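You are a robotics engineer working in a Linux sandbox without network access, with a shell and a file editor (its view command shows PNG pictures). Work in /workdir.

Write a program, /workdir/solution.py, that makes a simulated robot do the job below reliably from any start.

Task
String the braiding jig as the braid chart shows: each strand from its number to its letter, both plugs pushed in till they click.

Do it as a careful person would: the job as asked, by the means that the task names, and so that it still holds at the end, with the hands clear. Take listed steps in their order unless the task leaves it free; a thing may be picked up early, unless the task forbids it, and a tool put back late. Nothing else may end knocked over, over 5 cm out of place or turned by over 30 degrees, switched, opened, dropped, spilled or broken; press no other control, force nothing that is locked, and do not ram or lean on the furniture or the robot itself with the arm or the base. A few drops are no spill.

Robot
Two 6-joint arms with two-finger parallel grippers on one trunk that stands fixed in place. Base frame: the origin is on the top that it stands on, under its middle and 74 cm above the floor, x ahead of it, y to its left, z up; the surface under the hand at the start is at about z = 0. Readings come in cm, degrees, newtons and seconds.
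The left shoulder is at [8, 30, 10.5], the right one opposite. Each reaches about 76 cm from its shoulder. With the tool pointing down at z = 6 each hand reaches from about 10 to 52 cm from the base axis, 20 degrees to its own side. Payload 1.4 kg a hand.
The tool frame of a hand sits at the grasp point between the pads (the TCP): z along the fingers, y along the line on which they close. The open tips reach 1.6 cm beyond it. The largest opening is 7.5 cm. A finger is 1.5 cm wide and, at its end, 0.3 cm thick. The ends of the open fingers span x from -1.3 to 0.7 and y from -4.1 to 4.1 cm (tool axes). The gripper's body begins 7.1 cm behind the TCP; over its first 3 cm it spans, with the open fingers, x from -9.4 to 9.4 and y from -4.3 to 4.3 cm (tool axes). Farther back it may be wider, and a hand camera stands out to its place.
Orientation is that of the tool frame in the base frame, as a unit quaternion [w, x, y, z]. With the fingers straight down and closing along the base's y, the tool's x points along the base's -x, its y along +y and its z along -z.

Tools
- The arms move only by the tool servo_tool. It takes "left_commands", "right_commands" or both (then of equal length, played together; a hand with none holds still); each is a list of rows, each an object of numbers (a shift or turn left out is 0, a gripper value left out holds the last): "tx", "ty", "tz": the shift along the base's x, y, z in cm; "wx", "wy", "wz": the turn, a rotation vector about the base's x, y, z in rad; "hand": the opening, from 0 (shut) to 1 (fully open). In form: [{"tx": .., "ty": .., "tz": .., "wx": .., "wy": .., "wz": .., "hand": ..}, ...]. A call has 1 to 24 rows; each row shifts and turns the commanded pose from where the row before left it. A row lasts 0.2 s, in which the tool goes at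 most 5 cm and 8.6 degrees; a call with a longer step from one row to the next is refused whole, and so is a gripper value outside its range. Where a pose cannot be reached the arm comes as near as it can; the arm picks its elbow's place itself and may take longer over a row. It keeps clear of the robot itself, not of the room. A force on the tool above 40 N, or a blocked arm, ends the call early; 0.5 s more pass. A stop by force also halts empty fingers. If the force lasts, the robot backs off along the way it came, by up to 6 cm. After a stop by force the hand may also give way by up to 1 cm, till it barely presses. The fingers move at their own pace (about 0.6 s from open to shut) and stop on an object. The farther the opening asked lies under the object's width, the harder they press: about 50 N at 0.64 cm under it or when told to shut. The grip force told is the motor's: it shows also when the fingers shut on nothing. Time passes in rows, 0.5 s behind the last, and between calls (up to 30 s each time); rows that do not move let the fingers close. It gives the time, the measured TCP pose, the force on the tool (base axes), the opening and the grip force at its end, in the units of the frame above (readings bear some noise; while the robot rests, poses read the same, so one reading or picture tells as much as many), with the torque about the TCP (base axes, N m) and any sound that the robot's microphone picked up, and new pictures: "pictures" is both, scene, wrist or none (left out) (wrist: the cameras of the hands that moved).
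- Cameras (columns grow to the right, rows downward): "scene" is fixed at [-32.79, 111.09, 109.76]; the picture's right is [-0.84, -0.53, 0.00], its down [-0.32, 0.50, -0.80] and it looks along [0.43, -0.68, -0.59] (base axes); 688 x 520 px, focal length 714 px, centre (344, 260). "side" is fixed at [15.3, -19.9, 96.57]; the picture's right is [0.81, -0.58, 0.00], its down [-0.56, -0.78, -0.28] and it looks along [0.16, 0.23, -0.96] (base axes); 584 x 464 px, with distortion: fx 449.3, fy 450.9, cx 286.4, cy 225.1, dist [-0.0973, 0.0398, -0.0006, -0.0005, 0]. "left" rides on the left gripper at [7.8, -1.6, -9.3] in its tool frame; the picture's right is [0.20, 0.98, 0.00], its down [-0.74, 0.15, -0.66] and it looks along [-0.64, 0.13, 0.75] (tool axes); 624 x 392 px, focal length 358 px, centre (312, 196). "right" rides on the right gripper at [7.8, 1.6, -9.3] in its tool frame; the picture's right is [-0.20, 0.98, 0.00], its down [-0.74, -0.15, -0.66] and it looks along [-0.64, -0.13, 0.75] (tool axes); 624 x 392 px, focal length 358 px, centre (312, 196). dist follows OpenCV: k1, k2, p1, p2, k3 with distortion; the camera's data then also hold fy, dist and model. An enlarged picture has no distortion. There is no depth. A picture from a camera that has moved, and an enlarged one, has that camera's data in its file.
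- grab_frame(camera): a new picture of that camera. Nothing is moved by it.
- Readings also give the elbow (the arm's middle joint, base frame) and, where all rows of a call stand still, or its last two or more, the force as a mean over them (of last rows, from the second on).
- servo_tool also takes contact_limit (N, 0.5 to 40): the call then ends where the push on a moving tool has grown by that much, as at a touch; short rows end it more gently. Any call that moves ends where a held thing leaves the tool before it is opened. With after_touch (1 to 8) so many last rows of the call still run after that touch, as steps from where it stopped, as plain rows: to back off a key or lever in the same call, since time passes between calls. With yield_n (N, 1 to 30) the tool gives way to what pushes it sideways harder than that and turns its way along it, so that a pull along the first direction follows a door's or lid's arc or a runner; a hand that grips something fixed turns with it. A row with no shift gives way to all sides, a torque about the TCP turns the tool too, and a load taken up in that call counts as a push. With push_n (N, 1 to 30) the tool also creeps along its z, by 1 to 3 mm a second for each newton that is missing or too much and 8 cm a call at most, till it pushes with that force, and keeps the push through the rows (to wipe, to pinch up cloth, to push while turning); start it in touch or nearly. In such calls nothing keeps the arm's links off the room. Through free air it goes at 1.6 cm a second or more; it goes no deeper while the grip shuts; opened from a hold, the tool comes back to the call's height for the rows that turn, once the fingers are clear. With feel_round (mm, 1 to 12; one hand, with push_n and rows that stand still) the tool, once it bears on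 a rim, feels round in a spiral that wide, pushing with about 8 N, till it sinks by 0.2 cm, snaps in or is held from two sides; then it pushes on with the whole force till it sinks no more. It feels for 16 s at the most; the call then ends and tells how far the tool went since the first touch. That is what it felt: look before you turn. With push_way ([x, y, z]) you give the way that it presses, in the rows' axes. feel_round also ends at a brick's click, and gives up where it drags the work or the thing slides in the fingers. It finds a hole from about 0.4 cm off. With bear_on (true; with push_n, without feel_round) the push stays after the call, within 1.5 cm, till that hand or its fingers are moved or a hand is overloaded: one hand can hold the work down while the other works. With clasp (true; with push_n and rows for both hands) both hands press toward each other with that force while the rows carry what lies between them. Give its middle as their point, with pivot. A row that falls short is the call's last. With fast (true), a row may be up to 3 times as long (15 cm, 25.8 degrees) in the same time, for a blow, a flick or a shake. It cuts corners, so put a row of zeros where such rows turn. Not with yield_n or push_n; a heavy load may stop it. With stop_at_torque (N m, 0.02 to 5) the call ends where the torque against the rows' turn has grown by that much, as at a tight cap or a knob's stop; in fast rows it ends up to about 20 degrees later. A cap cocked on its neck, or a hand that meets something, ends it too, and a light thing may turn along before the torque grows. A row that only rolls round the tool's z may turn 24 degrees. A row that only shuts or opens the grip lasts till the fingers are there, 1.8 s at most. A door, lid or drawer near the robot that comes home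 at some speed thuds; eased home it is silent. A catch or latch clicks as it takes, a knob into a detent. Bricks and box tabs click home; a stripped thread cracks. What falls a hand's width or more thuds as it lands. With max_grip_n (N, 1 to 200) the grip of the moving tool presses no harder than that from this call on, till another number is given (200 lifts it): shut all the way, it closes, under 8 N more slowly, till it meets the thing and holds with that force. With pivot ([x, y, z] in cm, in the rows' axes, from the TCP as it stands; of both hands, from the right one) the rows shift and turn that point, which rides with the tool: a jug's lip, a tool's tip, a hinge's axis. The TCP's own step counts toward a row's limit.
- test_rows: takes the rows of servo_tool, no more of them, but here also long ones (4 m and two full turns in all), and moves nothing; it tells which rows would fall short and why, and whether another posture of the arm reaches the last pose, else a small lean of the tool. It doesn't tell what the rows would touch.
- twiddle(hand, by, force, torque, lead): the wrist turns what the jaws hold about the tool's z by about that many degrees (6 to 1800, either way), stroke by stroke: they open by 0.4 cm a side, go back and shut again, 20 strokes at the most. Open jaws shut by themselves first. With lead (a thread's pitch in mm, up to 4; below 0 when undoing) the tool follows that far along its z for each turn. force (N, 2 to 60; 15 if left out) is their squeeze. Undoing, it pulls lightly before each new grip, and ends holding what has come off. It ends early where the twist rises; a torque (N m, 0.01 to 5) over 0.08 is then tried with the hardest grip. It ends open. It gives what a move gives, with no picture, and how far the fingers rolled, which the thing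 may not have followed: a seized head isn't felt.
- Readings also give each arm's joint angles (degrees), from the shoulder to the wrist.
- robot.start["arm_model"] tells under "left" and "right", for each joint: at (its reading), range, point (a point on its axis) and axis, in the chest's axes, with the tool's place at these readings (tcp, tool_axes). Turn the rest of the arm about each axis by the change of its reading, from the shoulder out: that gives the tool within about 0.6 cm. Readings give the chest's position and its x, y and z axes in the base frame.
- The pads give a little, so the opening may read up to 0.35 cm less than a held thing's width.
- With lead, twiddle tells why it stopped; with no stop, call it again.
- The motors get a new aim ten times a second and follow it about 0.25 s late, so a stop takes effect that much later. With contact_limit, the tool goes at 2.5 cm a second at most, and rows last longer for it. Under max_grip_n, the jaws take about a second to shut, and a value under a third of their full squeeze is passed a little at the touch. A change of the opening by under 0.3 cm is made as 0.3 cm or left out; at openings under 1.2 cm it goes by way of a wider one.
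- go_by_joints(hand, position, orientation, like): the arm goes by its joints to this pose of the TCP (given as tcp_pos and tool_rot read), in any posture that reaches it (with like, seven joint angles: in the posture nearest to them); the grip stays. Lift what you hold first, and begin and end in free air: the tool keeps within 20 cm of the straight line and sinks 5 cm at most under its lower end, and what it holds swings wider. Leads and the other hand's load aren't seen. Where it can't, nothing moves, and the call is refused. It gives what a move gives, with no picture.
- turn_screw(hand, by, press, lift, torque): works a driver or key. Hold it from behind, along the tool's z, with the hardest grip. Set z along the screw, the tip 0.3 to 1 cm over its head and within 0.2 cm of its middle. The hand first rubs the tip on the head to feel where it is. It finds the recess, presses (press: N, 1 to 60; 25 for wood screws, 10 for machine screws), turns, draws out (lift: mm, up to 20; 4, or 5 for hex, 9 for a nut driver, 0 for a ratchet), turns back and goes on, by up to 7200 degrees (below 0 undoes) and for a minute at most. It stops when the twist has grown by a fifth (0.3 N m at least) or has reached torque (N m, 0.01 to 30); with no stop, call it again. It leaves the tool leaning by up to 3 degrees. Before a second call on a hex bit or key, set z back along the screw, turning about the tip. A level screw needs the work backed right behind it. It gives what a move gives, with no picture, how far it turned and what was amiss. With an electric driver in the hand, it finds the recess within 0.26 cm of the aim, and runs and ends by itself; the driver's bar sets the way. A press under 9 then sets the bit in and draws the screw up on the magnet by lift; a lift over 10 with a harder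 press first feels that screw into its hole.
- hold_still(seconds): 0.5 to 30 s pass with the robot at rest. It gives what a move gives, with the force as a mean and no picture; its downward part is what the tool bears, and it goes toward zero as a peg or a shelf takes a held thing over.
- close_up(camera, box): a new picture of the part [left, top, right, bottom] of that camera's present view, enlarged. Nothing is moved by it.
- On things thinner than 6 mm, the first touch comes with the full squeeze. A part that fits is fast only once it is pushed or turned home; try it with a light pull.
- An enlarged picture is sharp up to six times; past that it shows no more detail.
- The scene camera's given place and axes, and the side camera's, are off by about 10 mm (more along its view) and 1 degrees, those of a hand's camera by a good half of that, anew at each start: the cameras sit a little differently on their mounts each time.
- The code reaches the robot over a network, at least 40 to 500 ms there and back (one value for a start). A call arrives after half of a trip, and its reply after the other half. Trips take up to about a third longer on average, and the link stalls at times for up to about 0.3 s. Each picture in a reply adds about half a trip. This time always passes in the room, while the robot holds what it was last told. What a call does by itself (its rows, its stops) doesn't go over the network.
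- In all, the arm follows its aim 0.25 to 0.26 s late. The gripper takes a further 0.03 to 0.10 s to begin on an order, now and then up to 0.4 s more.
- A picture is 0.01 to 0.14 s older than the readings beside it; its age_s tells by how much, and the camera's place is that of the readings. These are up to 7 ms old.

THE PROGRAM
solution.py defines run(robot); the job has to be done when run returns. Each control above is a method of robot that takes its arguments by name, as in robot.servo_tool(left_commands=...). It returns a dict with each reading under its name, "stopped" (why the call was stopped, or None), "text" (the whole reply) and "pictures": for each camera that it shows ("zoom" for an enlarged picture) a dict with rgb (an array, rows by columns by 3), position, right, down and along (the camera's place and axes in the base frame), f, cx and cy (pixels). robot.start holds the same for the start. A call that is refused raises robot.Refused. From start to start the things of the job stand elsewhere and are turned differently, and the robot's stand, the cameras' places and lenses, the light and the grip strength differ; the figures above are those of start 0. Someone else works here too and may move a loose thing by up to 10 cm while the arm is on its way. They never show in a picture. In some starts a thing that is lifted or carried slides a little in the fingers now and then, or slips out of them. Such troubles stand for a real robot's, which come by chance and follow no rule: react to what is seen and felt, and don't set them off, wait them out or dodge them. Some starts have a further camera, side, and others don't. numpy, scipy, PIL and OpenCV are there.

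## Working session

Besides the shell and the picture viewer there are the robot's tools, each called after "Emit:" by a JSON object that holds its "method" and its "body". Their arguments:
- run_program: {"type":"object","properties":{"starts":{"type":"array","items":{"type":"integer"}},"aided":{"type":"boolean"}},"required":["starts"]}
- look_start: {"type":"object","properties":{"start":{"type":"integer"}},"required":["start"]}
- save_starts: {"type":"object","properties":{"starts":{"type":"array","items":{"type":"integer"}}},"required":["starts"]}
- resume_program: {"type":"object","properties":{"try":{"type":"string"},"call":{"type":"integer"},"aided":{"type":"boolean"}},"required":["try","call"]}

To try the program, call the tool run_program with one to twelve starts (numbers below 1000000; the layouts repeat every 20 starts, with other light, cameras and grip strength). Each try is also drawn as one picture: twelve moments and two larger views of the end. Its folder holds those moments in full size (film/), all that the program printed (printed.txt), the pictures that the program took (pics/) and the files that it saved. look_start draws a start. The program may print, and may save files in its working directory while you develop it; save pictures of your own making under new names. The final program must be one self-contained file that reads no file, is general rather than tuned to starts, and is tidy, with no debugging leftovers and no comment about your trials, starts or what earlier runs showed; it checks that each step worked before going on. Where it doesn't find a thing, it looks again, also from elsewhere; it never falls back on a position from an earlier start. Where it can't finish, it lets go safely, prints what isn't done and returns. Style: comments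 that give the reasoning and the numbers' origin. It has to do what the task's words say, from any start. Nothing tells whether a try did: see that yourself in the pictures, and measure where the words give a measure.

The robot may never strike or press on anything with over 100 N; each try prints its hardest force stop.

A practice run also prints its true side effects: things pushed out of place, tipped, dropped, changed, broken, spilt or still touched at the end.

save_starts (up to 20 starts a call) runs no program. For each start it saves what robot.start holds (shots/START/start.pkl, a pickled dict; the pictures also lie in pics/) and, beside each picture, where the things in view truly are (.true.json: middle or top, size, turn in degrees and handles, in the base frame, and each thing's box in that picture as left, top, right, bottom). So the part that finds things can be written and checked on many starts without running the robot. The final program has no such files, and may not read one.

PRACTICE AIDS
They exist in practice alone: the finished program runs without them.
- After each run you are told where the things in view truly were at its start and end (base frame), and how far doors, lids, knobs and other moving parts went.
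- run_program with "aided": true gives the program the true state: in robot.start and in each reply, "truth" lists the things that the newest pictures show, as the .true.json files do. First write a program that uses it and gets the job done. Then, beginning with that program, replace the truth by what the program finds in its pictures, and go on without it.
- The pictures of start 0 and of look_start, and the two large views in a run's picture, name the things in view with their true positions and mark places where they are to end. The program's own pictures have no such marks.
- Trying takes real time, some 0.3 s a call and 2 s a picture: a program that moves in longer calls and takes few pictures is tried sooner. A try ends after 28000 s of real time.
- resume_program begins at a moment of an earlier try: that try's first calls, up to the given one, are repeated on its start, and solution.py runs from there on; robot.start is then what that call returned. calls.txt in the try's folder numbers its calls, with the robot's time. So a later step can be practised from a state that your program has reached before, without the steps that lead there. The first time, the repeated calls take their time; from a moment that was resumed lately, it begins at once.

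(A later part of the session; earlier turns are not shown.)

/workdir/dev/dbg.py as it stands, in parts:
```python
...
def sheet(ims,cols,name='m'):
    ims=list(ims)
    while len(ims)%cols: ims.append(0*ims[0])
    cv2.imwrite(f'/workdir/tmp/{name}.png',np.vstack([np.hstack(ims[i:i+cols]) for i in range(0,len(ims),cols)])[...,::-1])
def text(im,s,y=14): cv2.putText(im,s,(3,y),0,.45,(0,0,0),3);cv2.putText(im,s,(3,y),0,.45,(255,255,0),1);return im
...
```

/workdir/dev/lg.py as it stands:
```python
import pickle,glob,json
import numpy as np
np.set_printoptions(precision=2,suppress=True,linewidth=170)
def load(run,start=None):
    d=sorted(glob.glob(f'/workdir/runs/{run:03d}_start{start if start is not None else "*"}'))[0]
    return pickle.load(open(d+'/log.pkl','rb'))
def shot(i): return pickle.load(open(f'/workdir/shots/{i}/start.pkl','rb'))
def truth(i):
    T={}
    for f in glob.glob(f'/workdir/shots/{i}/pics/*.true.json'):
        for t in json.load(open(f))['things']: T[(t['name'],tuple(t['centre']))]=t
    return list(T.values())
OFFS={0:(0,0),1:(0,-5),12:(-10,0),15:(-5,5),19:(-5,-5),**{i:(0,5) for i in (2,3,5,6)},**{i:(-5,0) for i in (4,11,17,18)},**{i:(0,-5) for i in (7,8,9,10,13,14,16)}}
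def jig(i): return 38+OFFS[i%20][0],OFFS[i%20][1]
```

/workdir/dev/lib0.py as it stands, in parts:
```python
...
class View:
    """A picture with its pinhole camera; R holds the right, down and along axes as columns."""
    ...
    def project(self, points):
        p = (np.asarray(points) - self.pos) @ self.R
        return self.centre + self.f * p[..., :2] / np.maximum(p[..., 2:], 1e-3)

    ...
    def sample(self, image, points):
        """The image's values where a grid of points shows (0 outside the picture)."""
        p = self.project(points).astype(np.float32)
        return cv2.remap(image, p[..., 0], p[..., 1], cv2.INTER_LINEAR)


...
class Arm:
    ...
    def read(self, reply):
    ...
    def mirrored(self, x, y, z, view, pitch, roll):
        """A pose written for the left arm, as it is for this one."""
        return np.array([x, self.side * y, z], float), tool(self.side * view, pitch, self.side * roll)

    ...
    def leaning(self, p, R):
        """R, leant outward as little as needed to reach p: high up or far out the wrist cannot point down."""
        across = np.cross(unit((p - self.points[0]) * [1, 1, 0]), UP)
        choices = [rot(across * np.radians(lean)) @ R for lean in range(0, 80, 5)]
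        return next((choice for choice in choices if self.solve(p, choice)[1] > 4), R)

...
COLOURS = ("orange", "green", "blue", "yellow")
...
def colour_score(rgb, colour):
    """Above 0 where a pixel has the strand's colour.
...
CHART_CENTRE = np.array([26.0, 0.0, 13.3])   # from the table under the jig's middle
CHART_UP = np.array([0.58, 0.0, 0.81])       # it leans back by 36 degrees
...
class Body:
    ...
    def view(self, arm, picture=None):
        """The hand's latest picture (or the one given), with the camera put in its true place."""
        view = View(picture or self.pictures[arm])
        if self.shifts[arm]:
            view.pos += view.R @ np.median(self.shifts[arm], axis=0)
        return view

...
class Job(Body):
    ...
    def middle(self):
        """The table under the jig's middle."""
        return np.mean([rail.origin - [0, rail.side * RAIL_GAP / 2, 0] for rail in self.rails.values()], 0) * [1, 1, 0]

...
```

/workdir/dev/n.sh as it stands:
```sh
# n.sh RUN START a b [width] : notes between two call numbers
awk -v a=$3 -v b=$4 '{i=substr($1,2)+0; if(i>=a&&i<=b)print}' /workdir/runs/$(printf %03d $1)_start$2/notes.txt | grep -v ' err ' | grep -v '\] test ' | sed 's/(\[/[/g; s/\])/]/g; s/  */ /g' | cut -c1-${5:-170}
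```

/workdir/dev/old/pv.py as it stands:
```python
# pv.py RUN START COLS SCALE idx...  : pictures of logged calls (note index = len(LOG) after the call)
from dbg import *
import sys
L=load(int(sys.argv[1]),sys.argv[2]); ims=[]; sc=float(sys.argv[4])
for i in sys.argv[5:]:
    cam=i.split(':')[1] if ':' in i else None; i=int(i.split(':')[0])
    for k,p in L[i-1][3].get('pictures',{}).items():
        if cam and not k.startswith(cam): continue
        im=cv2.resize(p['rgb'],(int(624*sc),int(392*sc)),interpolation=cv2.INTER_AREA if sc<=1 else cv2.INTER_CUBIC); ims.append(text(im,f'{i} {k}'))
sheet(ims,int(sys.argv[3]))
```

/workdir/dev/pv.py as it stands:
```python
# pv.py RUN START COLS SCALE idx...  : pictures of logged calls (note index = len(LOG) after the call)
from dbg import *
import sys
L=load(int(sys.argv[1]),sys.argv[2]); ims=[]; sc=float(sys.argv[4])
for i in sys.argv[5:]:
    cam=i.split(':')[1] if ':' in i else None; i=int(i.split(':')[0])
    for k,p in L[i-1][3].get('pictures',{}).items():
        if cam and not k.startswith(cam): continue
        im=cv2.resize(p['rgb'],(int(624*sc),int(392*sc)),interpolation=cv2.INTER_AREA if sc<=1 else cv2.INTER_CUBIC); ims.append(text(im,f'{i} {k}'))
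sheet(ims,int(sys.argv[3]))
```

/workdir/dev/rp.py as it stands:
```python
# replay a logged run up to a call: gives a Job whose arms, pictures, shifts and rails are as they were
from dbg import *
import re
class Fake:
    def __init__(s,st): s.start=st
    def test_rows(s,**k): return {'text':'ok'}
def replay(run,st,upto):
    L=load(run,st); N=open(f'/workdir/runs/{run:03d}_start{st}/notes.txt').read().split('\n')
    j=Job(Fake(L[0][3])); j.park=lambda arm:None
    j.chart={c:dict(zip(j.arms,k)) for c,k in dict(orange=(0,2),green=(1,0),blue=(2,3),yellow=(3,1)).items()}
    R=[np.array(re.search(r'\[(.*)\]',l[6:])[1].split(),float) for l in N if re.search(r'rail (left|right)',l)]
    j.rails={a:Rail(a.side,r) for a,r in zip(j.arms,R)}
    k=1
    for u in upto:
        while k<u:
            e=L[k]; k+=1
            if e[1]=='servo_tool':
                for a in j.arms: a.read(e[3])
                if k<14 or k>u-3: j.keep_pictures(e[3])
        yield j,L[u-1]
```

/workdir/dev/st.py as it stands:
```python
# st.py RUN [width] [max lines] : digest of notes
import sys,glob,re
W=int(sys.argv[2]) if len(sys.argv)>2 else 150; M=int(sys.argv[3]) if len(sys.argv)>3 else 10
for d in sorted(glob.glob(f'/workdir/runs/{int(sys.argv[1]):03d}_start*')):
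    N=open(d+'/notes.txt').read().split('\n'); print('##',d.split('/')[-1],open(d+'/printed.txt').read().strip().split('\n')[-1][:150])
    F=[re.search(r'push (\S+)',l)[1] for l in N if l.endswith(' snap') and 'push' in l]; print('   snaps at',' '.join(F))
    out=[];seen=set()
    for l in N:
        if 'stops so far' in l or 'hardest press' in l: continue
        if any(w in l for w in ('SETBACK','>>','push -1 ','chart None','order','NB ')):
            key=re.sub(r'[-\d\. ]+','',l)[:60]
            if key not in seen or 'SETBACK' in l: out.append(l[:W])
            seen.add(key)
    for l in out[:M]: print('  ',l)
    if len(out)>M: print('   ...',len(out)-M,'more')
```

Emit:
{"method": "run_program", "body": {"starts": [8,12,14,3,18,5], "aided": true}}

```text
start 8: the program ran to its end; ended at 508 s after 296 calls; force stops 0; side effects: none; picture: runs/020_start8/film.png
truly, at the start (base frame, cm): orange strand middle [27.9, 13.3, 0.4]; orange cord plug middle [15.5, 15.2, 0.7], turned -101.0 degrees; orange cord plug middle [40.2, 10.4, 0.7], turned -101.0 degrees; green strand middle [28.0, -26.4, 0.4]; green cord plug middle [15.6, -24.6, 0.7], turned -94.0 degrees; green cord plug middle [40.6, -27.2, 0.7], turned -95.0 degrees; blue strand middle [34.0, 23.5, 0.4]; blue cord plug middle [21.5, 24.0, 0.7], turned -95.0 degrees; blue cord plug middle [46.5, 21.9, 0.7], turned -95.0 degrees; yellow strand middle [26.9, -27.1, 0.5]; yellow cord plug middle [14.5, -29.6, 0.6], turned -77.0 degrees; yellow cord plug middle [38.9, -23.4, 0.6], turned -75.0 degrees; round bead middle [37.5, 38.5, 0.9], turned -73.0 degrees; hex bead middle [30.5, 38.5, 0.8], turned -5.0 degrees; brass stopper middle [37.5, 45.5, 0.8], turned 90.0 degrees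; hex bead middle [44.5, 45.5, 0.8], turned -39.0 degrees
truly, at the end (base frame, cm): orange strand middle [40.8, -5.1, 2.5]; orange cord plug middle [43.5, 5.4, 3.3], turned -180.0 degrees; orange cord plug middle [35.5, -14.4, 3.3], turned -180.0 degrees; green strand middle [43.6, -4.0, 2.5]; green cord plug middle [43.5, -14.4, 3.3], turned -1.0 degrees; green cord plug middle [39.5, 5.4, 3.3], turned 0.0 degrees; blue strand middle [35.5, -5.0, 2.3]; blue cord plug middle [35.5, 5.4, 3.3], turned -180.0 degrees; blue cord plug middle [31.5, -14.4, 3.3], turned 180.0 degrees; yellow strand middle [36.9, -3.9, 2.5]; yellow cord plug middle [39.5, -14.4, 3.3], turned 0.0 degrees; yellow cord plug middle [31.5, 5.4, 3.3], turned 0.0 degrees; hex bead middle [30.5, 38.5, 0.8], turned -5.0 degrees; round bead middle [37.5, 38.5, 0.9], turned -73.0 degrees; round bead middle [30.5, 45.5, 0.9], turned 29.0 degrees; brass stopper middle [37.5, 45.5, 0.8], turned 90.0 degrees
All eight plugs have clicked into the sockets that the chart shows.
seated 8 {'blue': 2, 'yellow': 3, 'orange': 2, 'green': 2}

start 12: the program ran to its end; ended at 819 s after 613 calls; force stops 0; side effects: none; picture: runs/020_start12/film.png
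truly, at the start (base frame, cm): orange strand middle [28.2, 18.1, 0.4]; orange cord plug middle [15.7, 19.7, 0.7], turned -102.0 degrees; orange cord plug middle [40.8, 16.4, 0.7], turned -93.0 degrees; green strand middle [25.8, -27.1, 0.4]; green cord plug middle [14.2, -22.3, 0.7], turned -109.0 degrees; green cord plug middle [37.9, -30.7, 0.7], turned -109.0 degrees; blue strand middle [18.0, 15.8, 0.4]; blue cord plug middle [5.5, 14.8, 0.6], turned -87.0 degrees; blue cord plug middle [30.6, 15.2, 0.6], turned -92.0 degrees; yellow strand middle [19.6, -16.9, 0.4]; yellow cord plug middle [7.0, -16.2, 0.7], turned -91.0 degrees; yellow cord plug middle [32.2, -16.5, 0.7], turned -91.0 degrees; hex bead middle [34.5, 50.5, 0.8], turned -39.0 degrees; hex bead middle [20.5, 43.5, 0.8], turned -5.0 degrees; brass stopper middle [27.5, 50.5, 0.8], turned 90.0 degrees; round bead middle [20.5, 50.5, 0.9], turned 29.0 degrees
truly, at the end (base frame, cm): orange strand middle [30.8, -0.1, 2.4]; orange cord plug middle [33.5, 10.4, 3.3], turned 180.0 degrees; orange cord plug middle [25.5, -9.4, 3.3], turned 180.0 degrees; green strand middle [33.7, 0.9, 2.5]; green cord plug middle [33.5, -9.4, 3.3], turned 0.0 degrees; green cord plug middle [29.5, 10.3, 3.2], turned 0.0 degrees; blue strand middle [25.5, 0.0, 2.4]; blue cord plug middle [25.6, 10.4, 3.3], turned -178.0 degrees; blue cord plug middle [21.5, -9.3, 3.2], turned -179.0 degrees; yellow strand middle [26.9, 1.2, 2.4]; yellow cord plug middle [29.5, -9.4, 3.3], turned 0.0 degrees; yellow cord plug middle [21.5, 10.4, 3.3], turned 1.0 degrees; hex bead middle [20.5, 43.5, 0.8], turned -5.0 degrees; brass stopper middle [27.5, 50.5, 0.8], turned 90.0 degrees; round bead middle [20.5, 50.5, 0.9], turned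 29.0 degrees; hex bead middle [34.5, 50.5, 0.8], turned -39.0 degrees
All eight plugs have clicked into the sockets that the chart shows.
seated 8 {'blue': 5, 'yellow': 3, 'orange': 2, 'green': 3}

start 14: the program ran to its end; ended at 562 s after 330 calls; force stops 0; side effects: none; picture: runs/020_start14/film.png
truly, at the start (base frame, cm): orange strand middle [28.9, 17.7, 0.4]; orange cord plug middle [16.5, 20.1, 0.7], turned -104.0 degrees; orange cord plug middle [41.0, 14.3, 0.7], turned -103.0 degrees; green strand middle [23.5, -28.1, 0.4]; green cord plug middle [12.8, -21.5, 0.7], turned -119.0 degrees; green cord plug middle [34.8, -33.8, 0.7], turned -119.0 degrees; blue strand middle [36.8, 18.4, 0.5]; blue cord plug middle [24.2, 17.8, 0.7], turned -89.0 degrees; blue cord plug middle [49.4, 18.0, 0.6], turned -89.0 degrees; yellow strand middle [35.3, -22.6, 0.4]; yellow cord plug middle [23.6, -17.9, 0.7], turned -110.0 degrees; yellow cord plug middle [47.3, -26.4, 0.7], turned -110.0 degrees; round bead middle [37.5, 38.5, 0.9], turned -73.0 degrees; hex bead middle [30.5, 38.5, 0.8], turned -5.0 degrees; brass stopper middle [37.5, 45.5, 0.8], turned 90.0 degrees; hex bead middle [44.5, 45.5, 0.8], turned -39.0 degrees
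truly, at the end (base frame, cm): orange strand middle [40.9, -5.2, 2.5]; orange cord plug middle [43.5, 5.3, 3.3], turned 180.0 degrees; orange cord plug middle [35.5, -14.4, 3.3], turned 179.0 degrees; green strand middle [43.6, -4.0, 2.5]; green cord plug middle [43.5, -14.4, 3.3], turned 0.0 degrees; green cord plug middle [39.5, 5.4, 3.2], turned 0.0 degrees; blue strand middle [35.5, -5.0, 2.2]; blue cord plug middle [35.5, 5.3, 3.2], turned -179.0 degrees; blue cord plug middle [31.5, -14.4, 3.3], turned 179.0 degrees; yellow strand middle [37.0, -3.8, 2.4]; yellow cord plug middle [39.5, -14.3, 3.3], turned 1.0 degrees; yellow cord plug middle [31.5, 5.3, 3.2], turned 0.0 degrees; hex bead middle [30.5, 38.5, 0.8], turned -5.0 degrees; round bead middle [37.5, 38.5, 0.9], turned -73.0 degrees; round bead middle [30.5, 45.5, 0.9], turned 29.0 degrees; brass stopper middle [37.5, 45.5, 0.8], turned 90.0 degrees
All eight plugs have clicked into the sockets that the chart shows.
seated 8 {'blue': 2, 'yellow': 2, 'orange': 2, 'green': 3}

start 3: the program ran to its end; ended at 587 s after 286 calls; force stops 0; side effects: none; picture: runs/020_start3/film.png
truly, at the start (base frame, cm): orange strand middle [30.7, 28.1, 1.2]; orange cord plug middle [18.7, 31.5, 0.7], turned -110.0 degrees; orange cord plug middle [43.2, 26.2, 0.7], turned -94.0 degrees; green strand middle [30.0, -20.1, 0.4]; green cord plug middle [17.5, -18.4, 0.7], turned -95.0 degrees; green cord plug middle [42.6, -20.7, 0.7], turned -95.0 degrees; blue strand middle [39.2, 25.6, 0.4]; blue cord plug middle [27.1, 29.1, 0.6], turned -108.0 degrees; blue cord plug middle [51.0, 21.0, 0.6], turned -110.0 degrees; yellow strand middle [42.4, -18.2, 0.4]; yellow cord plug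 middle [30.4, -14.4, 0.7], turned -105.0 degrees; yellow cord plug middle [54.7, -20.9, 0.7], turned -105.0 degrees; round bead middle [37.5, 48.5, 0.9], turned -73.0 degrees; hex bead middle [30.5, 48.5, 0.8], turned -5.0 degrees; brass stopper middle [37.5, 55.5, 0.8], turned 90.0 degrees; hex bead middle [44.5, 55.5, 0.8], turned -39.0 degrees
truly, at the end (base frame, cm): orange strand middle [41.0, 4.9, 2.4]; orange cord plug middle [43.6, 15.3, 3.2], turned 24.0 degrees; orange cord plug middle [35.5, -4.4, 3.3], turned -178.0 degrees; green strand middle [43.5, 6.0, 2.6]; green cord plug middle [43.5, -4.3, 3.3], turned -1.0 degrees; green cord plug middle [39.5, 15.4, 3.2], turned 0.0 degrees; blue strand middle [35.6, 5.0, 2.3]; blue cord plug middle [35.5, 15.4, 3.3], turned -179.0 degrees; blue cord plug middle [31.5, -4.4, 3.3], turned -180.0 degrees; yellow strand middle [36.9, 6.2, 2.6]; yellow cord plug middle [39.5, -4.4, 3.3], turned 0.0 degrees; yellow cord plug middle [31.5, 15.4, 3.3], turned 0.0 degrees; hex bead middle [30.5, 48.5, 0.8], turned -5.0 degrees; round bead middle [37.5, 48.5, 0.9], turned -73.0 degrees; round bead middle [30.5, 55.5, 0.9], turned 29.0 degrees; brass stopper middle [37.5, 55.5, 0.8], turned 90.0 degrees
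All eight plugs have clicked into the sockets that the chart shows.
seated 8 {'orange': 2, 'blue': 3, 'yellow': 2, 'green': 2}

start 18: the program ran to its end; ended at 669 s after 397 calls; force stops 0; side effects: none; picture: runs/020_start18/film.png
truly, at the start (base frame, cm): orange strand middle [21.6, 18.4, 0.4]; orange cord plug middle [9.1, 16.6, 0.7], turned -84.0 degrees; orange cord plug middle [34.2, 19.1, 0.7], turned -84.0 degrees; green strand middle [26.8, -27.7, 0.4]; green cord plug middle [14.4, -30.0, 0.7], turned -77.0 degrees; green cord plug middle [38.9, -24.3, 0.7], turned -77.0 degrees; blue strand middle [28.6, 29.8, 0.4]; blue cord plug middle [17.8, 23.2, 0.7], turned -61.0 degrees; blue cord plug middle [39.8, 35.3, 0.7], turned -61.0 degrees; yellow strand middle [32.8, -17.2, 0.4]; yellow cord plug middle [20.3, -18.6, 0.7], turned -81.0 degrees; yellow cord plug middle [45.1, -14.6, 0.7], turned -81.0 degrees; round bead middle [32.5, 43.5, 0.9], turned -73.0 degrees; hex bead middle [25.5, 43.5, 0.8], turned -5.0 degrees; hex bead middle [39.5, 50.5, 0.8], turned -39.0 degrees; brass stopper middle [32.5, 50.5, 0.8], turned 90.0 degrees
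truly, at the end (base frame, cm): orange strand middle [35.8, -0.1, 2.5]; orange cord plug middle [38.5, 10.3, 3.3], turned 180.0 degrees; orange cord plug middle [30.5, -9.4, 3.3], turned -180.0 degrees; green strand middle [38.6, 1.0, 2.5]; green cord plug middle [38.5, -9.4, 3.3], turned 0.0 degrees; green cord plug middle [34.5, 10.4, 3.3], turned 0.0 degrees; blue strand middle [30.5, 0.0, 2.3]; blue cord plug middle [30.5, 10.4, 3.3], turned -179.0 degrees; blue cord plug middle [26.5, -9.4, 3.3], turned 179.0 degrees; yellow strand middle [31.9, 1.2, 2.5]; yellow cord plug middle [34.5, -9.4, 3.3], turned 1.0 degrees; yellow cord plug middle [26.5, 10.4, 3.3], turned 0.0 degrees; hex bead middle [25.5, 43.5, 0.8], turned -5.0 degrees; round bead middle [32.5, 43.5, 0.9], turned -73.0 degrees; round bead middle [25.5, 50.5, 0.9], turned 29.0 degrees; brass stopper middle [32.5, 50.5, 0.8], turned 90.0 degrees
All eight plugs have clicked into the sockets that the chart shows.
seated 8 {'blue': 2, 'yellow': 2, 'orange': 4, 'green': 3}

start 5: the program ran to its end; ended at 496 s after 248 calls; force stops 0; side effects: none; picture: runs/020_start5/film.png
truly, at the start (base frame, cm): orange strand middle [28.4, 22.8, 0.4]; orange cord plug middle [16.1, 19.9, 0.7], turned -79.0 degrees; orange cord plug middle [40.8, 24.5, 0.7], turned -79.0 degrees; green strand middle [24.8, -17.6, 0.4]; green cord plug middle [14.2, -10.8, 0.6], turned -120.0 degrees; green cord plug middle [36.0, -23.4, 0.6], turned -120.0 degrees; blue strand middle [39.1, 34.2, 0.4]; blue cord plug middle [26.6, 35.7, 0.7], turned -99.0 degrees; blue cord plug middle [51.4, 31.7, 0.7], turned -99.0 degrees; yellow strand middle [36.8, -17.0, 0.4]; yellow cord plug middle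 [25.5, -22.6, 0.7], turned -61.0 degrees; yellow cord plug middle [47.6, -10.5, 0.6], turned -61.0 degrees; round bead middle [37.5, 48.5, 0.9], turned -73.0 degrees; hex bead middle [30.5, 48.5, 0.8], turned -5.0 degrees; hex bead middle [44.5, 55.5, 0.8], turned -39.0 degrees; braid chart middle [63.9, 5.5, 13.3], turned -90.0 degrees
truly, at the end (base frame, cm): orange strand middle [40.8, 4.8, 2.5]; orange cord plug middle [43.5, 15.4, 3.3], turned -180.0 degrees; orange cord plug middle [35.5, -4.4, 3.3], turned 180.0 degrees; green strand middle [43.6, 6.0, 2.6]; green cord plug middle [43.5, -4.4, 3.3], turned 0.0 degrees; green cord plug middle [39.5, 15.4, 3.3], turned 0.0 degrees; blue strand middle [35.6, 5.0, 2.3]; blue cord plug middle [35.5, 15.4, 3.3], turned -180.0 degrees; blue cord plug middle [31.5, -4.4, 3.3], turned 179.0 degrees; yellow strand middle [36.8, 6.1, 2.4]; yellow cord plug middle [39.5, -4.4, 3.3], turned 0.0 degrees; yellow cord plug middle [31.5, 15.4, 3.2], turned 1.0 degrees; hex bead middle [30.5, 48.5, 0.8], turned -5.0 degrees; round bead middle [37.5, 48.5, 0.9], turned -73.0 degrees; braid chart middle [63.9, 5.5, 13.3], turned -90.0 degrees
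All eight plugs have clicked into the sockets that the chart shows.
seated 8 {'blue': 2, 'yellow': 2, 'orange': 2, 'green': 2}
```

```bash
cd /workdir/dev; python st.py 20 170 14; python - <<'E'
from dbg import *
L=load(20,3)
for i,e in enumerate(L):
    T=[t for t in e[3].get('truth',[]) if t['name']=='orange cord plug' and t['centre'][1]>14 and t['centre'][0]>42 and t['centre'][2]>2.5]
    if T and (i>len(L)-8 or i<70) and e[3].get('pictures'): print(i+1,{k:v for k,v in T[0].items() if k not in('box',)})
P=[(i,e[3]['pictures']) for i,e in enumerate(L) if e[3].get('pictures')]
sheet([text(p[k]['rgb'].copy(),str(i+1)) for i,p in P[-2:] for k in p],2)
E
```

```text
## 020_start12 seated 8 {'blue': 5, 'yellow': 3, 'orange': 2, 'green': 3}
   snaps at 16 16 16 16 16 19 16 16
   [13] order ['blue', 'yellow', 'orange', 'green']
   [68] SETBACK the blue plug is never where it was seen
   [124] SETBACK the blue plug is never where it was seen
   [218] NB lay blue [-13.65  -1.03   0.65] -130
   [357] NB lay yellow [ 22.83 -35.43   0.65] -8
   [542] NB lay green [ 23.13 -29.19   0.65] 0
## 020_start14 seated 8 {'blue': 2, 'yellow': 2, 'orange': 2, 'green': 3}
   snaps at 16 19 22 16 16 19 16 19
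   [13] chart None
   [19] order ['blue', 'yellow', 'orange', 'green']
   [32]    >> ['heard: thud']
   [137] NB gone orange
   [260] NB lay green [ 13.04 -24.96   0.65] 0
## 020_start18 seated 8 {'blue': 2, 'yellow': 2, 'orange': 4, 'green': 3}
   snaps at 16 19 19 16 16 16 16 16
   [12] order ['blue', 'yellow', 'orange', 'green']
   [189] NB lay orange [17.93 29.17  0.65] 0
   [200] NB gone orange
   [328] NB lay green [ 17.97 -30.8    0.65] 0
## 020_start3 seated 8 {'orange': 2, 'blue': 3, 'yellow': 2, 'green': 2}
   snaps at 16 16 19 16 16 16 16 19
   [13] order ['orange', 'blue', 'yellow', 'green']
   [137] NB lay blue [-15.35  -3.3    0.65] -134
## 020_start5 seated 8 {'blue': 2, 'yellow': 2, 'orange': 2, 'green': 2}
   snaps at 16 16 16 19 19 16 16 19
   [13] chart None
   [15] order ['blue', 'yellow', 'orange', 'green']
## 020_start8 seated 8 {'blue': 2, 'yellow': 3, 'orange': 2, 'green': 2}
   snaps at 16 16 16 16 16 19 19 16
   [12] order ['blue', 'yellow', 'orange', 'green']
   [104] NB lay yellow [ 12.93 -31.55   0.65] -8
57 {'name': 'orange cord plug', 'centre': [43.5, 15.3, 3.2], 'size': [1.3, 1.3, 4.2], 'yaw': 25.0, 'tilt': 93, 'foot_top_z': [2.4, 4.0]}
59 {'name': 'orange cord plug', 'centre': [43.5, 15.3, 3.2], 'size': [1.3, 1.3, 4.2], 'yaw': 25.0, 'tilt': 93, 'foot_top_z': [2.4, 4.0]}
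62 {'name': 'orange cord plug', 'centre': [43.5, 15.3, 3.2], 'size': [1.3, 1.3, 4.2], 'yaw': 25.0, 'tilt': 93, 'foot_top_z': [2.4, 4.0]}
64 {'name': 'orange cord plug', 'centre': [43.5, 15.3, 3.2], 'size': [1.3, 1.3, 4.2], 'yaw': 25.0, 'tilt': 93, 'foot_top_z': [2.4, 4.0]}
67 {'name': 'orange cord plug', 'centre': [43.5, 15.3, 3.2], 'size': [1.3, 1.3, 4.2], 'yaw': 25.0, 'tilt': 93, 'foot_top_z': [2.4, 4.0]}
70 {'name': 'orange cord plug', 'centre': [43.5, 15.3, 3.2], 'size': [1.3, 1.3, 4.2], 'yaw': 23.0, 'tilt': 92, 'foot_top_z': [2.4, 4.0]}
284 {'name': 'orange cord plug', 'centre': [43.6, 15.3, 3.2], 'size': [1.3, 1.3, 4.2], 'yaw': 24.0, 'tilt': 92, 'foot_top_z': [2.5, 4.0]}
286 {'name': 'orange cord plug', 'centre': [43.6, 15.3, 3.2], 'size': [1.3, 1.3, 4.2], 'yaw': 24.0, 'tilt': 92, 'foot_top_z': [2.5, 4.0]}
```

View /workdir/tmp/m.png

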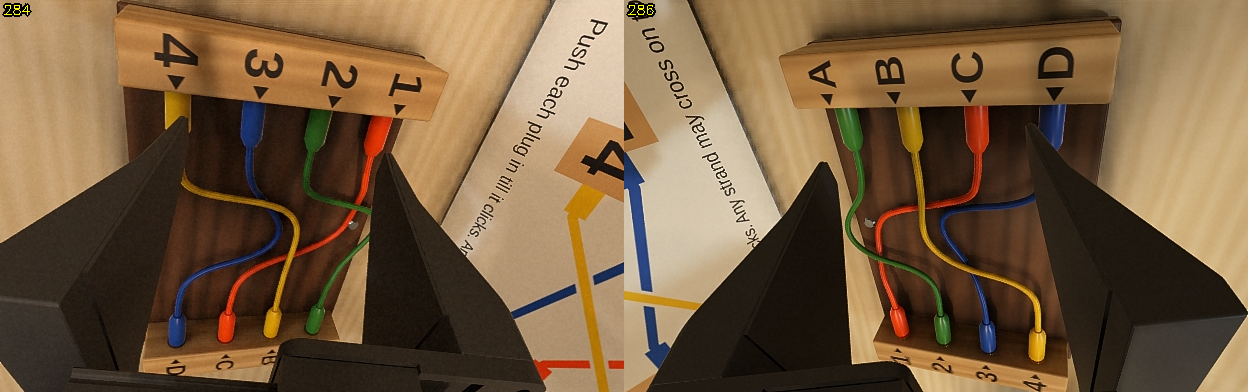

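```bash
cd /workdir/dev; sh n.sh 20 12 13 160 140; echo; sh n.sh 20 14 10 36 140; sh n.sh 20 18 170 215 140 | grep -v push; python pv.py 20 14 3 0.7 13 15 17 19 23 27; python - <<'E'
from lg import *
L=load(20,14)
for i in range(24,40):
    o=L[i-1][3]; print(i,L[i-1][1],o.get('clock'),o.get('left_tcp_pos'),o.get('heard'),[(t['name'][0],t['centre']) for t in o.get('truth',[]) if t['name'][0] in 'ob' and 'cord' in t['name']] if o.get('pictures') else '')
E
```

```text
[13] chart {'orange': (0, 2), 'green': (1, 0), 'blue': (2, 3), 'yellow': (3, 1)}
[13] order ['blue', 'yellow', 'orange', 'green']
[15] == blue 18 left True 0 10 0 [-23.48 13.61 0.64] -173 3.0 
[18] look [([-1.42, 1.11, 0.02], -2)]
[28] == blue 33 right True 0 10 0 [-24.9 14.72 0.66] -175 4.5 
[32] look [([ 3.26, -1.11, -0.08], -5)]
[34] == blue 18 left True 0 10 0 [-21.63 13.62 0.58] -180 2.8 
[38] look [([-3.21, 1. , 0.11], 6)]
[48] == blue 33 right True 0 10 0 [-24.84 14.62 0.69] -174 4.2 
[52] look [([ 3.15, -1.07, -0.09], -5)]
[54] == blue 18 left True 0 10 0 [-21.69 13.55 0.6 ] -180 2.7 
[58] look [([-3.14, 1.06, 0.07], 5)]
[68] == blue 33 right True 0 10 0 [-24.83 14.61 0.66] -175 4.4 
[68] SETBACK the blue plug is never where it was seen
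[79] == blue 33 right True 0 10 0 [-24.83 14.61 0.66] -175 4.4 
[82] look [([ 3.18, -1.05, -0.08], -5)]
[84] == blue 18 left True 0 10 0 [-21.65 13.56 0.58] -180 2.8 
[88] look [([-3.16, 1. , 0.08], 5)]
[98] == blue 33 right True 0 10 0 [-24.81 14.56 0.66] -175 4.4 
[102] look [([ 3.2 , -1. , -0.07], -5)]
[104] == blue 18 left True 0 10 0 [-21.62 13.56 0.59] -180 2.7 
[108] look [([-3.16, 0.97, 0.06], 5)]
[118] == blue 33 right True 0 10 0 [-24.78 14.53 0.65] -175 4.4 
[122] look [([ 3.14, -0.99, -0.06], -4)]
[124] == blue 18 left True 0 10 0 [-21.64 13.54 0.59] -179 2.7 
[124] SETBACK the blue plug is never where it was seen
[127] == blue 18 left True 0 10 0 [-21.64 13.54 0.59] -179 2.7 
[130] look [([-3.19, 1.03, 0.07], 4)]
[140] == blue 33 right True 0 10 0 [-24.84 14.57 0.66] -175 4.4 
[144] look [([ 3.22, -1.04, -0.08], -4)]
[146] == blue 18 left True 0 10 0 [-21.62 13.54 0.58] -179 2.7 
[150] look [([-3.16, 1.02, 0.08], 4)]
[160] == blue 33 right True 0 10 0 [-24.78 14.56 0.66] -175 4.3 

[10] rail left [37.45 5.18 3.44]
[12] rail right [ 37.96 -16.09 3.23]
[13] chart None
[15] chart None
[17] chart None
[19] chart {'orange': (0, 2), 'green': (1, 0), 'blue': (2, 3), 'yellow': (3, 1)}
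[19] order ['blue', 'yellow', 'orange', 'green']
[20] == blue 125 left True 0 0 0 [-14.03 22.08 0.45] -179 4.2 {'orange'}
[21] look [([-0.42, 0.35, 0.09], 0), ([28.64, -0.15, 0.33], 178)]
[22] == blue 125 left True 0 0 0 [-14.45 22.43 0.54] -179 4.5 {'orange'}
[24] hover 3.2 0.99 [1.82 0.31 4. ] [ 1. 0.02 -0.01] [23.03 17.19 0.71]
[26] hover 1.8 0.99 [1.6 0.13 2.77] [ 1. -0.01 0. ] [22.97 17.23 0.7 ]
[27] touch False [ 1.6 -0.09 0.94] [1. 0.01 0. ] [ 0.05 -0.1 0.94] [ 0. -0.9 5.6]
[28] width 1.19
[29] held 0.99 [1.69 0.04 0.9 ] [ 1. -0.01 0.04] 1.69 0.84
[32] >> ['heard: thud']
[35] rail (7, [37.63, 5.27, 3.44], [-2.34, -1.31, -1.63])
[180] == orange 120 left False 0 0 0 [ 1.62 18.54 0.7 ] 6 1.1 
[182] hover 3.2 1.0 [-1.65 0.36 4.58] [-0.99 0. 0.13] [34.76 19.38 0.56]
[184] hover 1.8 1.0 [-1.95 -0.2 2.37] [-1. 0. -0.04] [34.96 19.48 0.67]
[185] touch False [-1.46 0.19 0.93] [-1. 0. -0.] [0.09 0.19 0.93] [0.2 0.6 4.9]
[186] width 1.19
[189] NB lay orange [17.93 29.17 0.65] 0
[199] == orange 9 left True 0 0 0 [-9.07 29.17 0.65] -180 11.2 
[200] look [([24.19, -1.35, -0.06], 162)]
[200] NB gone orange
[202] == orange 13 left True 0 0 0 [-5.5 41.41 0.67] 134 16.3 
[204] look [([ 21.73, -12.83, 0.04], -155)]
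[204] NB gone orange
[208] == orange 113 left False 0 0 0 [-2.19 37.6 4.54] 43 18.4 
[210] look []
[210] NB gone orange
[214] == orange 129 left False 15 0 0 [14.52 27.68 0.57] -19 2.7 
24 close_up None None None [('o', [16.5, 20.1, 0.7]), ('o', [41.0, 14.3, 0.7]), ('b', [24.2, 17.8, 0.7]), ('b', [49.4, 18.0, 0.6])]
25 servo_tool 73.2 [24.34, 17.11, 3.59] None 
26 close_up None None None [('o', [16.5, 20.1, 0.7]), ('o', [41.0, 14.3, 0.7]), ('b', [24.2, 17.8, 0.7]), ('b', [49.4, 18.0, 0.6])]
27 servo_tool 76.1 [24.49, 17.33, 1.77] None 
28 servo_tool 77.1 [24.51, 17.36, 1.76] None 
29 close_up None None None [('o', [16.9, 20.9, 0.7]), ('o', [41.1, 14.3, 0.7]), ('b', [24.2, 17.9, 0.8]), ('b', [49.4, 18.0, 0.6])]
30 servo_tool 79.2 [24.11, 17.16, 5.28] None 
31 servo_tool 81.0 [24.15, 17.29, 12.46] None 
32 servo_tool 83.8 [23.86, 17.39, 29.11] thud 
33 servo_tool 89.5 [20.73, -6.51, 30.58] None 
34 servo_tool 92.0 [20.53, -6.4, 20.14] None 
35 servo_tool 96.0 [35.34, 3.45, 9.08] None [('o', [21.0, 33.3, 0.7]), ('o', [25.1, 8.7, 0.7]), ('b', [35.6, 4.8, 7.9]), ('b', [25.8, -15.5, 0.8])]
36 servo_tool 97.8 [34.84, 0.73, 6.54] None 
37 servo_tool 99.6 [35.46, 1.21, 4.29] None 
38 close_up None None None [('o', [21.0, 33.3, 0.7]), ('o', [25.1, 8.7, 0.7]), ('b', [35.8, 2.6, 3.1]), ('b', [24.7, -16.0, 0.8])]
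39 servo_tool 101.4 [35.32, 1.8, 4.63] None [('o', [21.0, 33.3, 0.7]), ('o', [25.1, 8.7, 0.7]), ('b', [35.6, 3.2, 3.4]), ('b', [24.7, -16.0, 0.8])]
```

View /workdir/tmp/m.png

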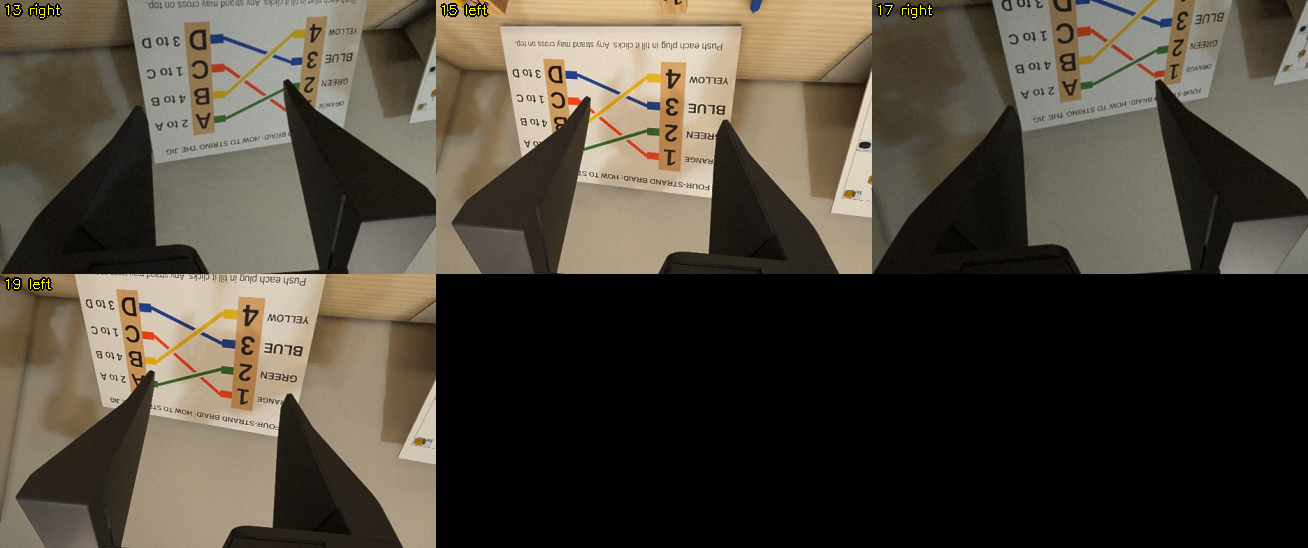

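```bash
cd /workdir/dev; python - <<'E'
from rp import *
ims=[]
for j,e in replay(20,14,[17]):
    v=j.view(j.arms[1]); c=j.middle()+CHART_CENTRE
    across, up = np.meshgrid(np.arange(-15, 15, 0.1), np.arange(-13, 13, 0.1))
    face = v.sample(v.rgb, c + across[..., None] * [0, 1, 0] + up[..., None] * CHART_UP)
    m=np.zeros_like(face)
    for col,rgb in zip(COLOURS,[(255,90,0),(0,200,0),(0,90,255),(255,255,0)]): m[colour_score(face,col)>0]=rgb
    ims+= [cv2.resize(np.hstack([face,m])[::-1],(624,392))]
L=load(20,14)
for i in (21,24,29):
    ims+=[text(p['rgb'].copy() if p['rgb'].shape[0]==392 else cv2.resize(p['rgb'],(624,392)),str(i)) for p in L[i-1][3]['pictures'].values()]
sheet(ims,2)
E
sh n.sh 20 12 160 220 140 | grep -v -e push -e hover
```

```text
[160] == blue 33 right True 0 10 0 [-24.78 14.56 0.66] -175 4.3 
[164] look [([ 3.15, -1. , -0.08], -5)]
[166] == blue 18 left True 0 10 0 [-21.63 13.55 0.58] -180 2.8 
[170] look [([-3.14, 0.97, 0.08], 5)]
[175] == blue 22 left True 0 18 0 [-24.77 14.52 0.66] -175 4.2 
[180] touch True [ 1.6 -0.15 1.63] [1. 0.01 0.01] [ 0.05 -0.17 1.62] [-0.6 0.5 0.4]
[181] touch True [ 1.63 -0.21 1.58] [1. 0.01 0. ] [ 0.08 -0.22 1.57] [-1.6 -0.3 0.9]
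[182] width 1.15
[183] held 0.98 [1.66 0.01 1.51] [1. 0.01 0.02] 1.66 1.47
[189] rail (5, [26.8 , 10.51, 3.24], [-2.95, 0.52, 3.02])
[192] held 0.98 [ 1.6 -0.1 1.5] [ 1. -0. 0.02] 1.6 1.47
[193] rail (4, [26.68, 10.66, 3.14], [-2.95, 0.59, 2.97])
[194] gap 0.1 [ 0.09 -0.1 0.11]
[205] == blue 151 right True 0 0 8.5 [-5.05 -8.15 1.95] -133 1.7 
[208] look [([ 0.51, -0.45, -1.41], 12)]
[210] == blue 150 right True 0 0 8.5 [-5.73 -7.75 1.95] -129 2.1 
[210] cord ([22.94, -7.58, 1.95], [-0.63, -0.77, -0. ])
[211] cord ([22.52, -7.17, 1.95], [-0.7 , -0.71, -0. ])
[213] touch True [1.27 0.08 1.04] [1. 0. 0.01] [-0.28 0.08 1.03] [-0.8 0.3 0. ]
[214] touch True [1.3 0.05 1. ] [ 1. -0. 0.01] [-0.25 0.05 0.99] [-0.4 0.3 0.9]
[215] width 0.31
[218] NB lay blue [-13.65 -1.03 0.65] -130
```

View /workdir/tmp/m.png

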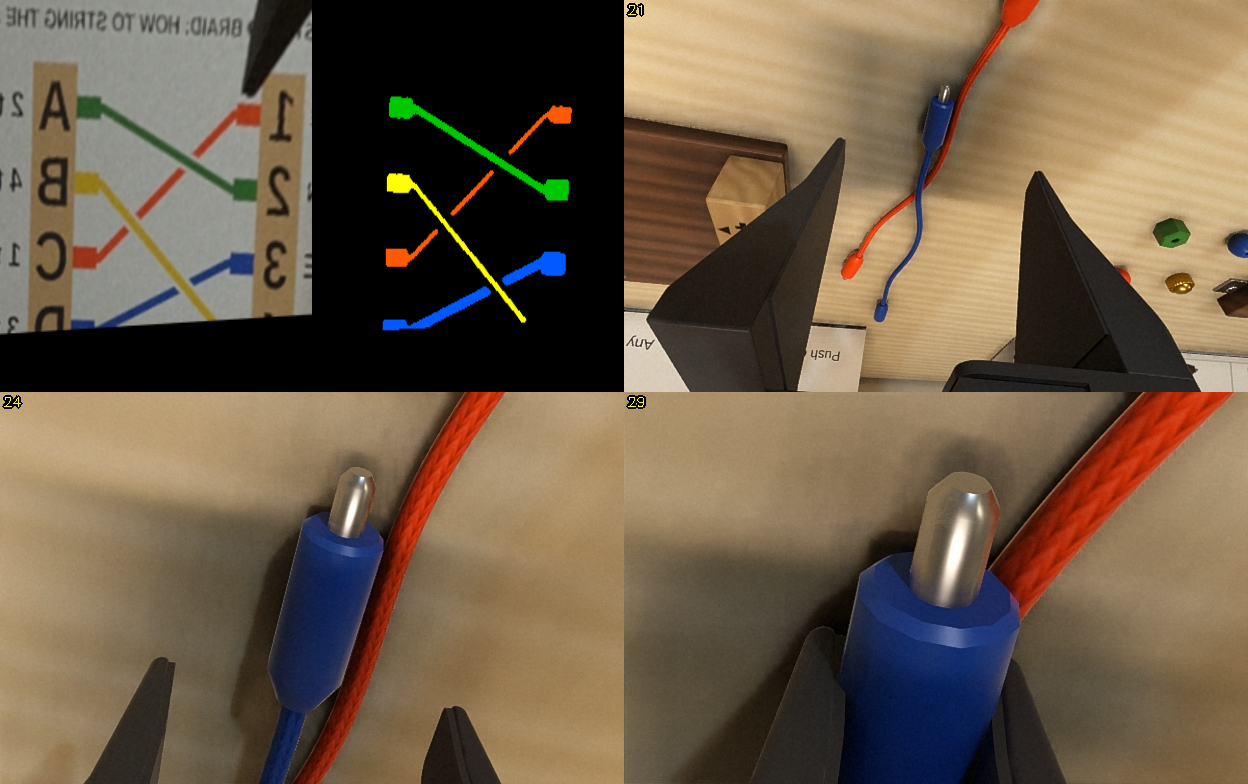

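```bash
cd /workdir/dev; cat > t_chart.py <<'E'
from rp import *
L=load(20,14); j=Job(Fake(L[0][3])); ims=[]
for a in j.arms:
    e=[e for e in L[1:9] if a.name in e[3].get('pictures',{})][0]; a.read(e[3]); pic=e[3]['pictures'][a.name]
    v0=View(pic); off=a.R.T@(v0.pos-a.p); Rc=a.R.T@v0.R
    for pose in [(-6,15,24,-30,43,0),(-6,15,24,-30,36,0),(-9,13,24,-27,40,0)]:
        im=pic['rgb'].copy()//2+60
        for mid in ([38,5,0],[38,-5,0],[28,0,0]):
            p,R=a.mirrored(*pose); p=p+mid; R=a.leaning(p,R); v=View(pic); v.pos=p+R@off; v.R=R@Rc
            C=[mid+CHART_CENTRE+y*np.array([0,1,0])+u*CHART_UP for y,u in ((-9,-10),(9,-10),(9,7),(-9,7))]
            cv2.polylines(im,[v.project(C).astype(np.int32)],True,(255,0,0),2)
        ims.append(text(cv2.resize(im,None,fx=.6,fy=.6),str(pose)))
sheet(ims,3)
E
python t_chart.py
```

```text
(no output)
```

View /workdir/tmp/m.png

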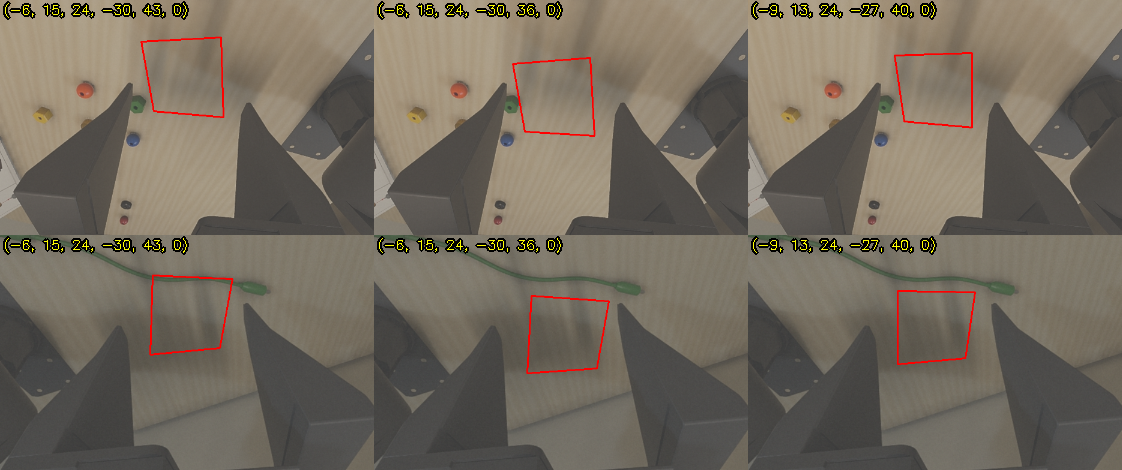

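```bash
cd /workdir/dev; ls; cat mk.sh; cat ed.py; wc -l p*.py x_dev.py
```

```text
base0.py
cover.py
cover2.py
cover3.py
dbg.py
e1.py
e10.py
e11.py
e2.py
e3.py
e4.py
e5.py
e6.py
e7.py
e8.py
e9.py
ed.py
held.pkl
hover.pkl
kin.py
lg.py
lib0.py
mk.sh
mk_held.py
mk_hover.py
mklib.sh
mont.py
n.sh
old
p1_geom.py
p2_arm.py
p3_vision.py
p4_body.py
p5_job.py
pv.py
rp.py
st.py
t_ba.py
t_c.py
t_cam.py
t_chart.py
t_clear.py
t_clear2.py
t_col.py
t_cov.py
t_f.py
t_fing.py
t_fit.py
t_held.py
t_hover.py
t_k.py
t_lay.py
t_look.py
t_marks.py
t_or.py
t_or2.py
t_plan.py
t_r.py
t_reach.py
t_sight.py
t_sv.py
t_tail.py
t_tips.py
t_wall.py
t_wind.py
x_bot.py
x_dev.py
x_model.py
cd /workdir/dev; cat p1_geom.py p2_arm.py p3_vision.py p4_body.py p5_job.py > lib0.py; cat lib0.py x_dev.py > ../solution.py; python -m pyflakes ../solution.py 2>/dev/null
def edit(path, pairs):
    s=open(path).read()
    for a,b in pairs:
        assert s.count(a)==1,(path,a[:60],s.count(a))
        s=s.replace(a,b)
    open(path,'w').write(s)
def between(path,a,b,new):
    s=open(path).read(); i=s.index(a); j=s.index(b,i) if b else len(s); open(path,'w').write(s[:i]+new+s[j:])
   77 p1_geom.py
  137 p2_arm.py
  426 p3_vision.py
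  132 p4_body.py
  628 p5_job.py
   10 pv.py
   30 x_dev.py
 1440 total
```

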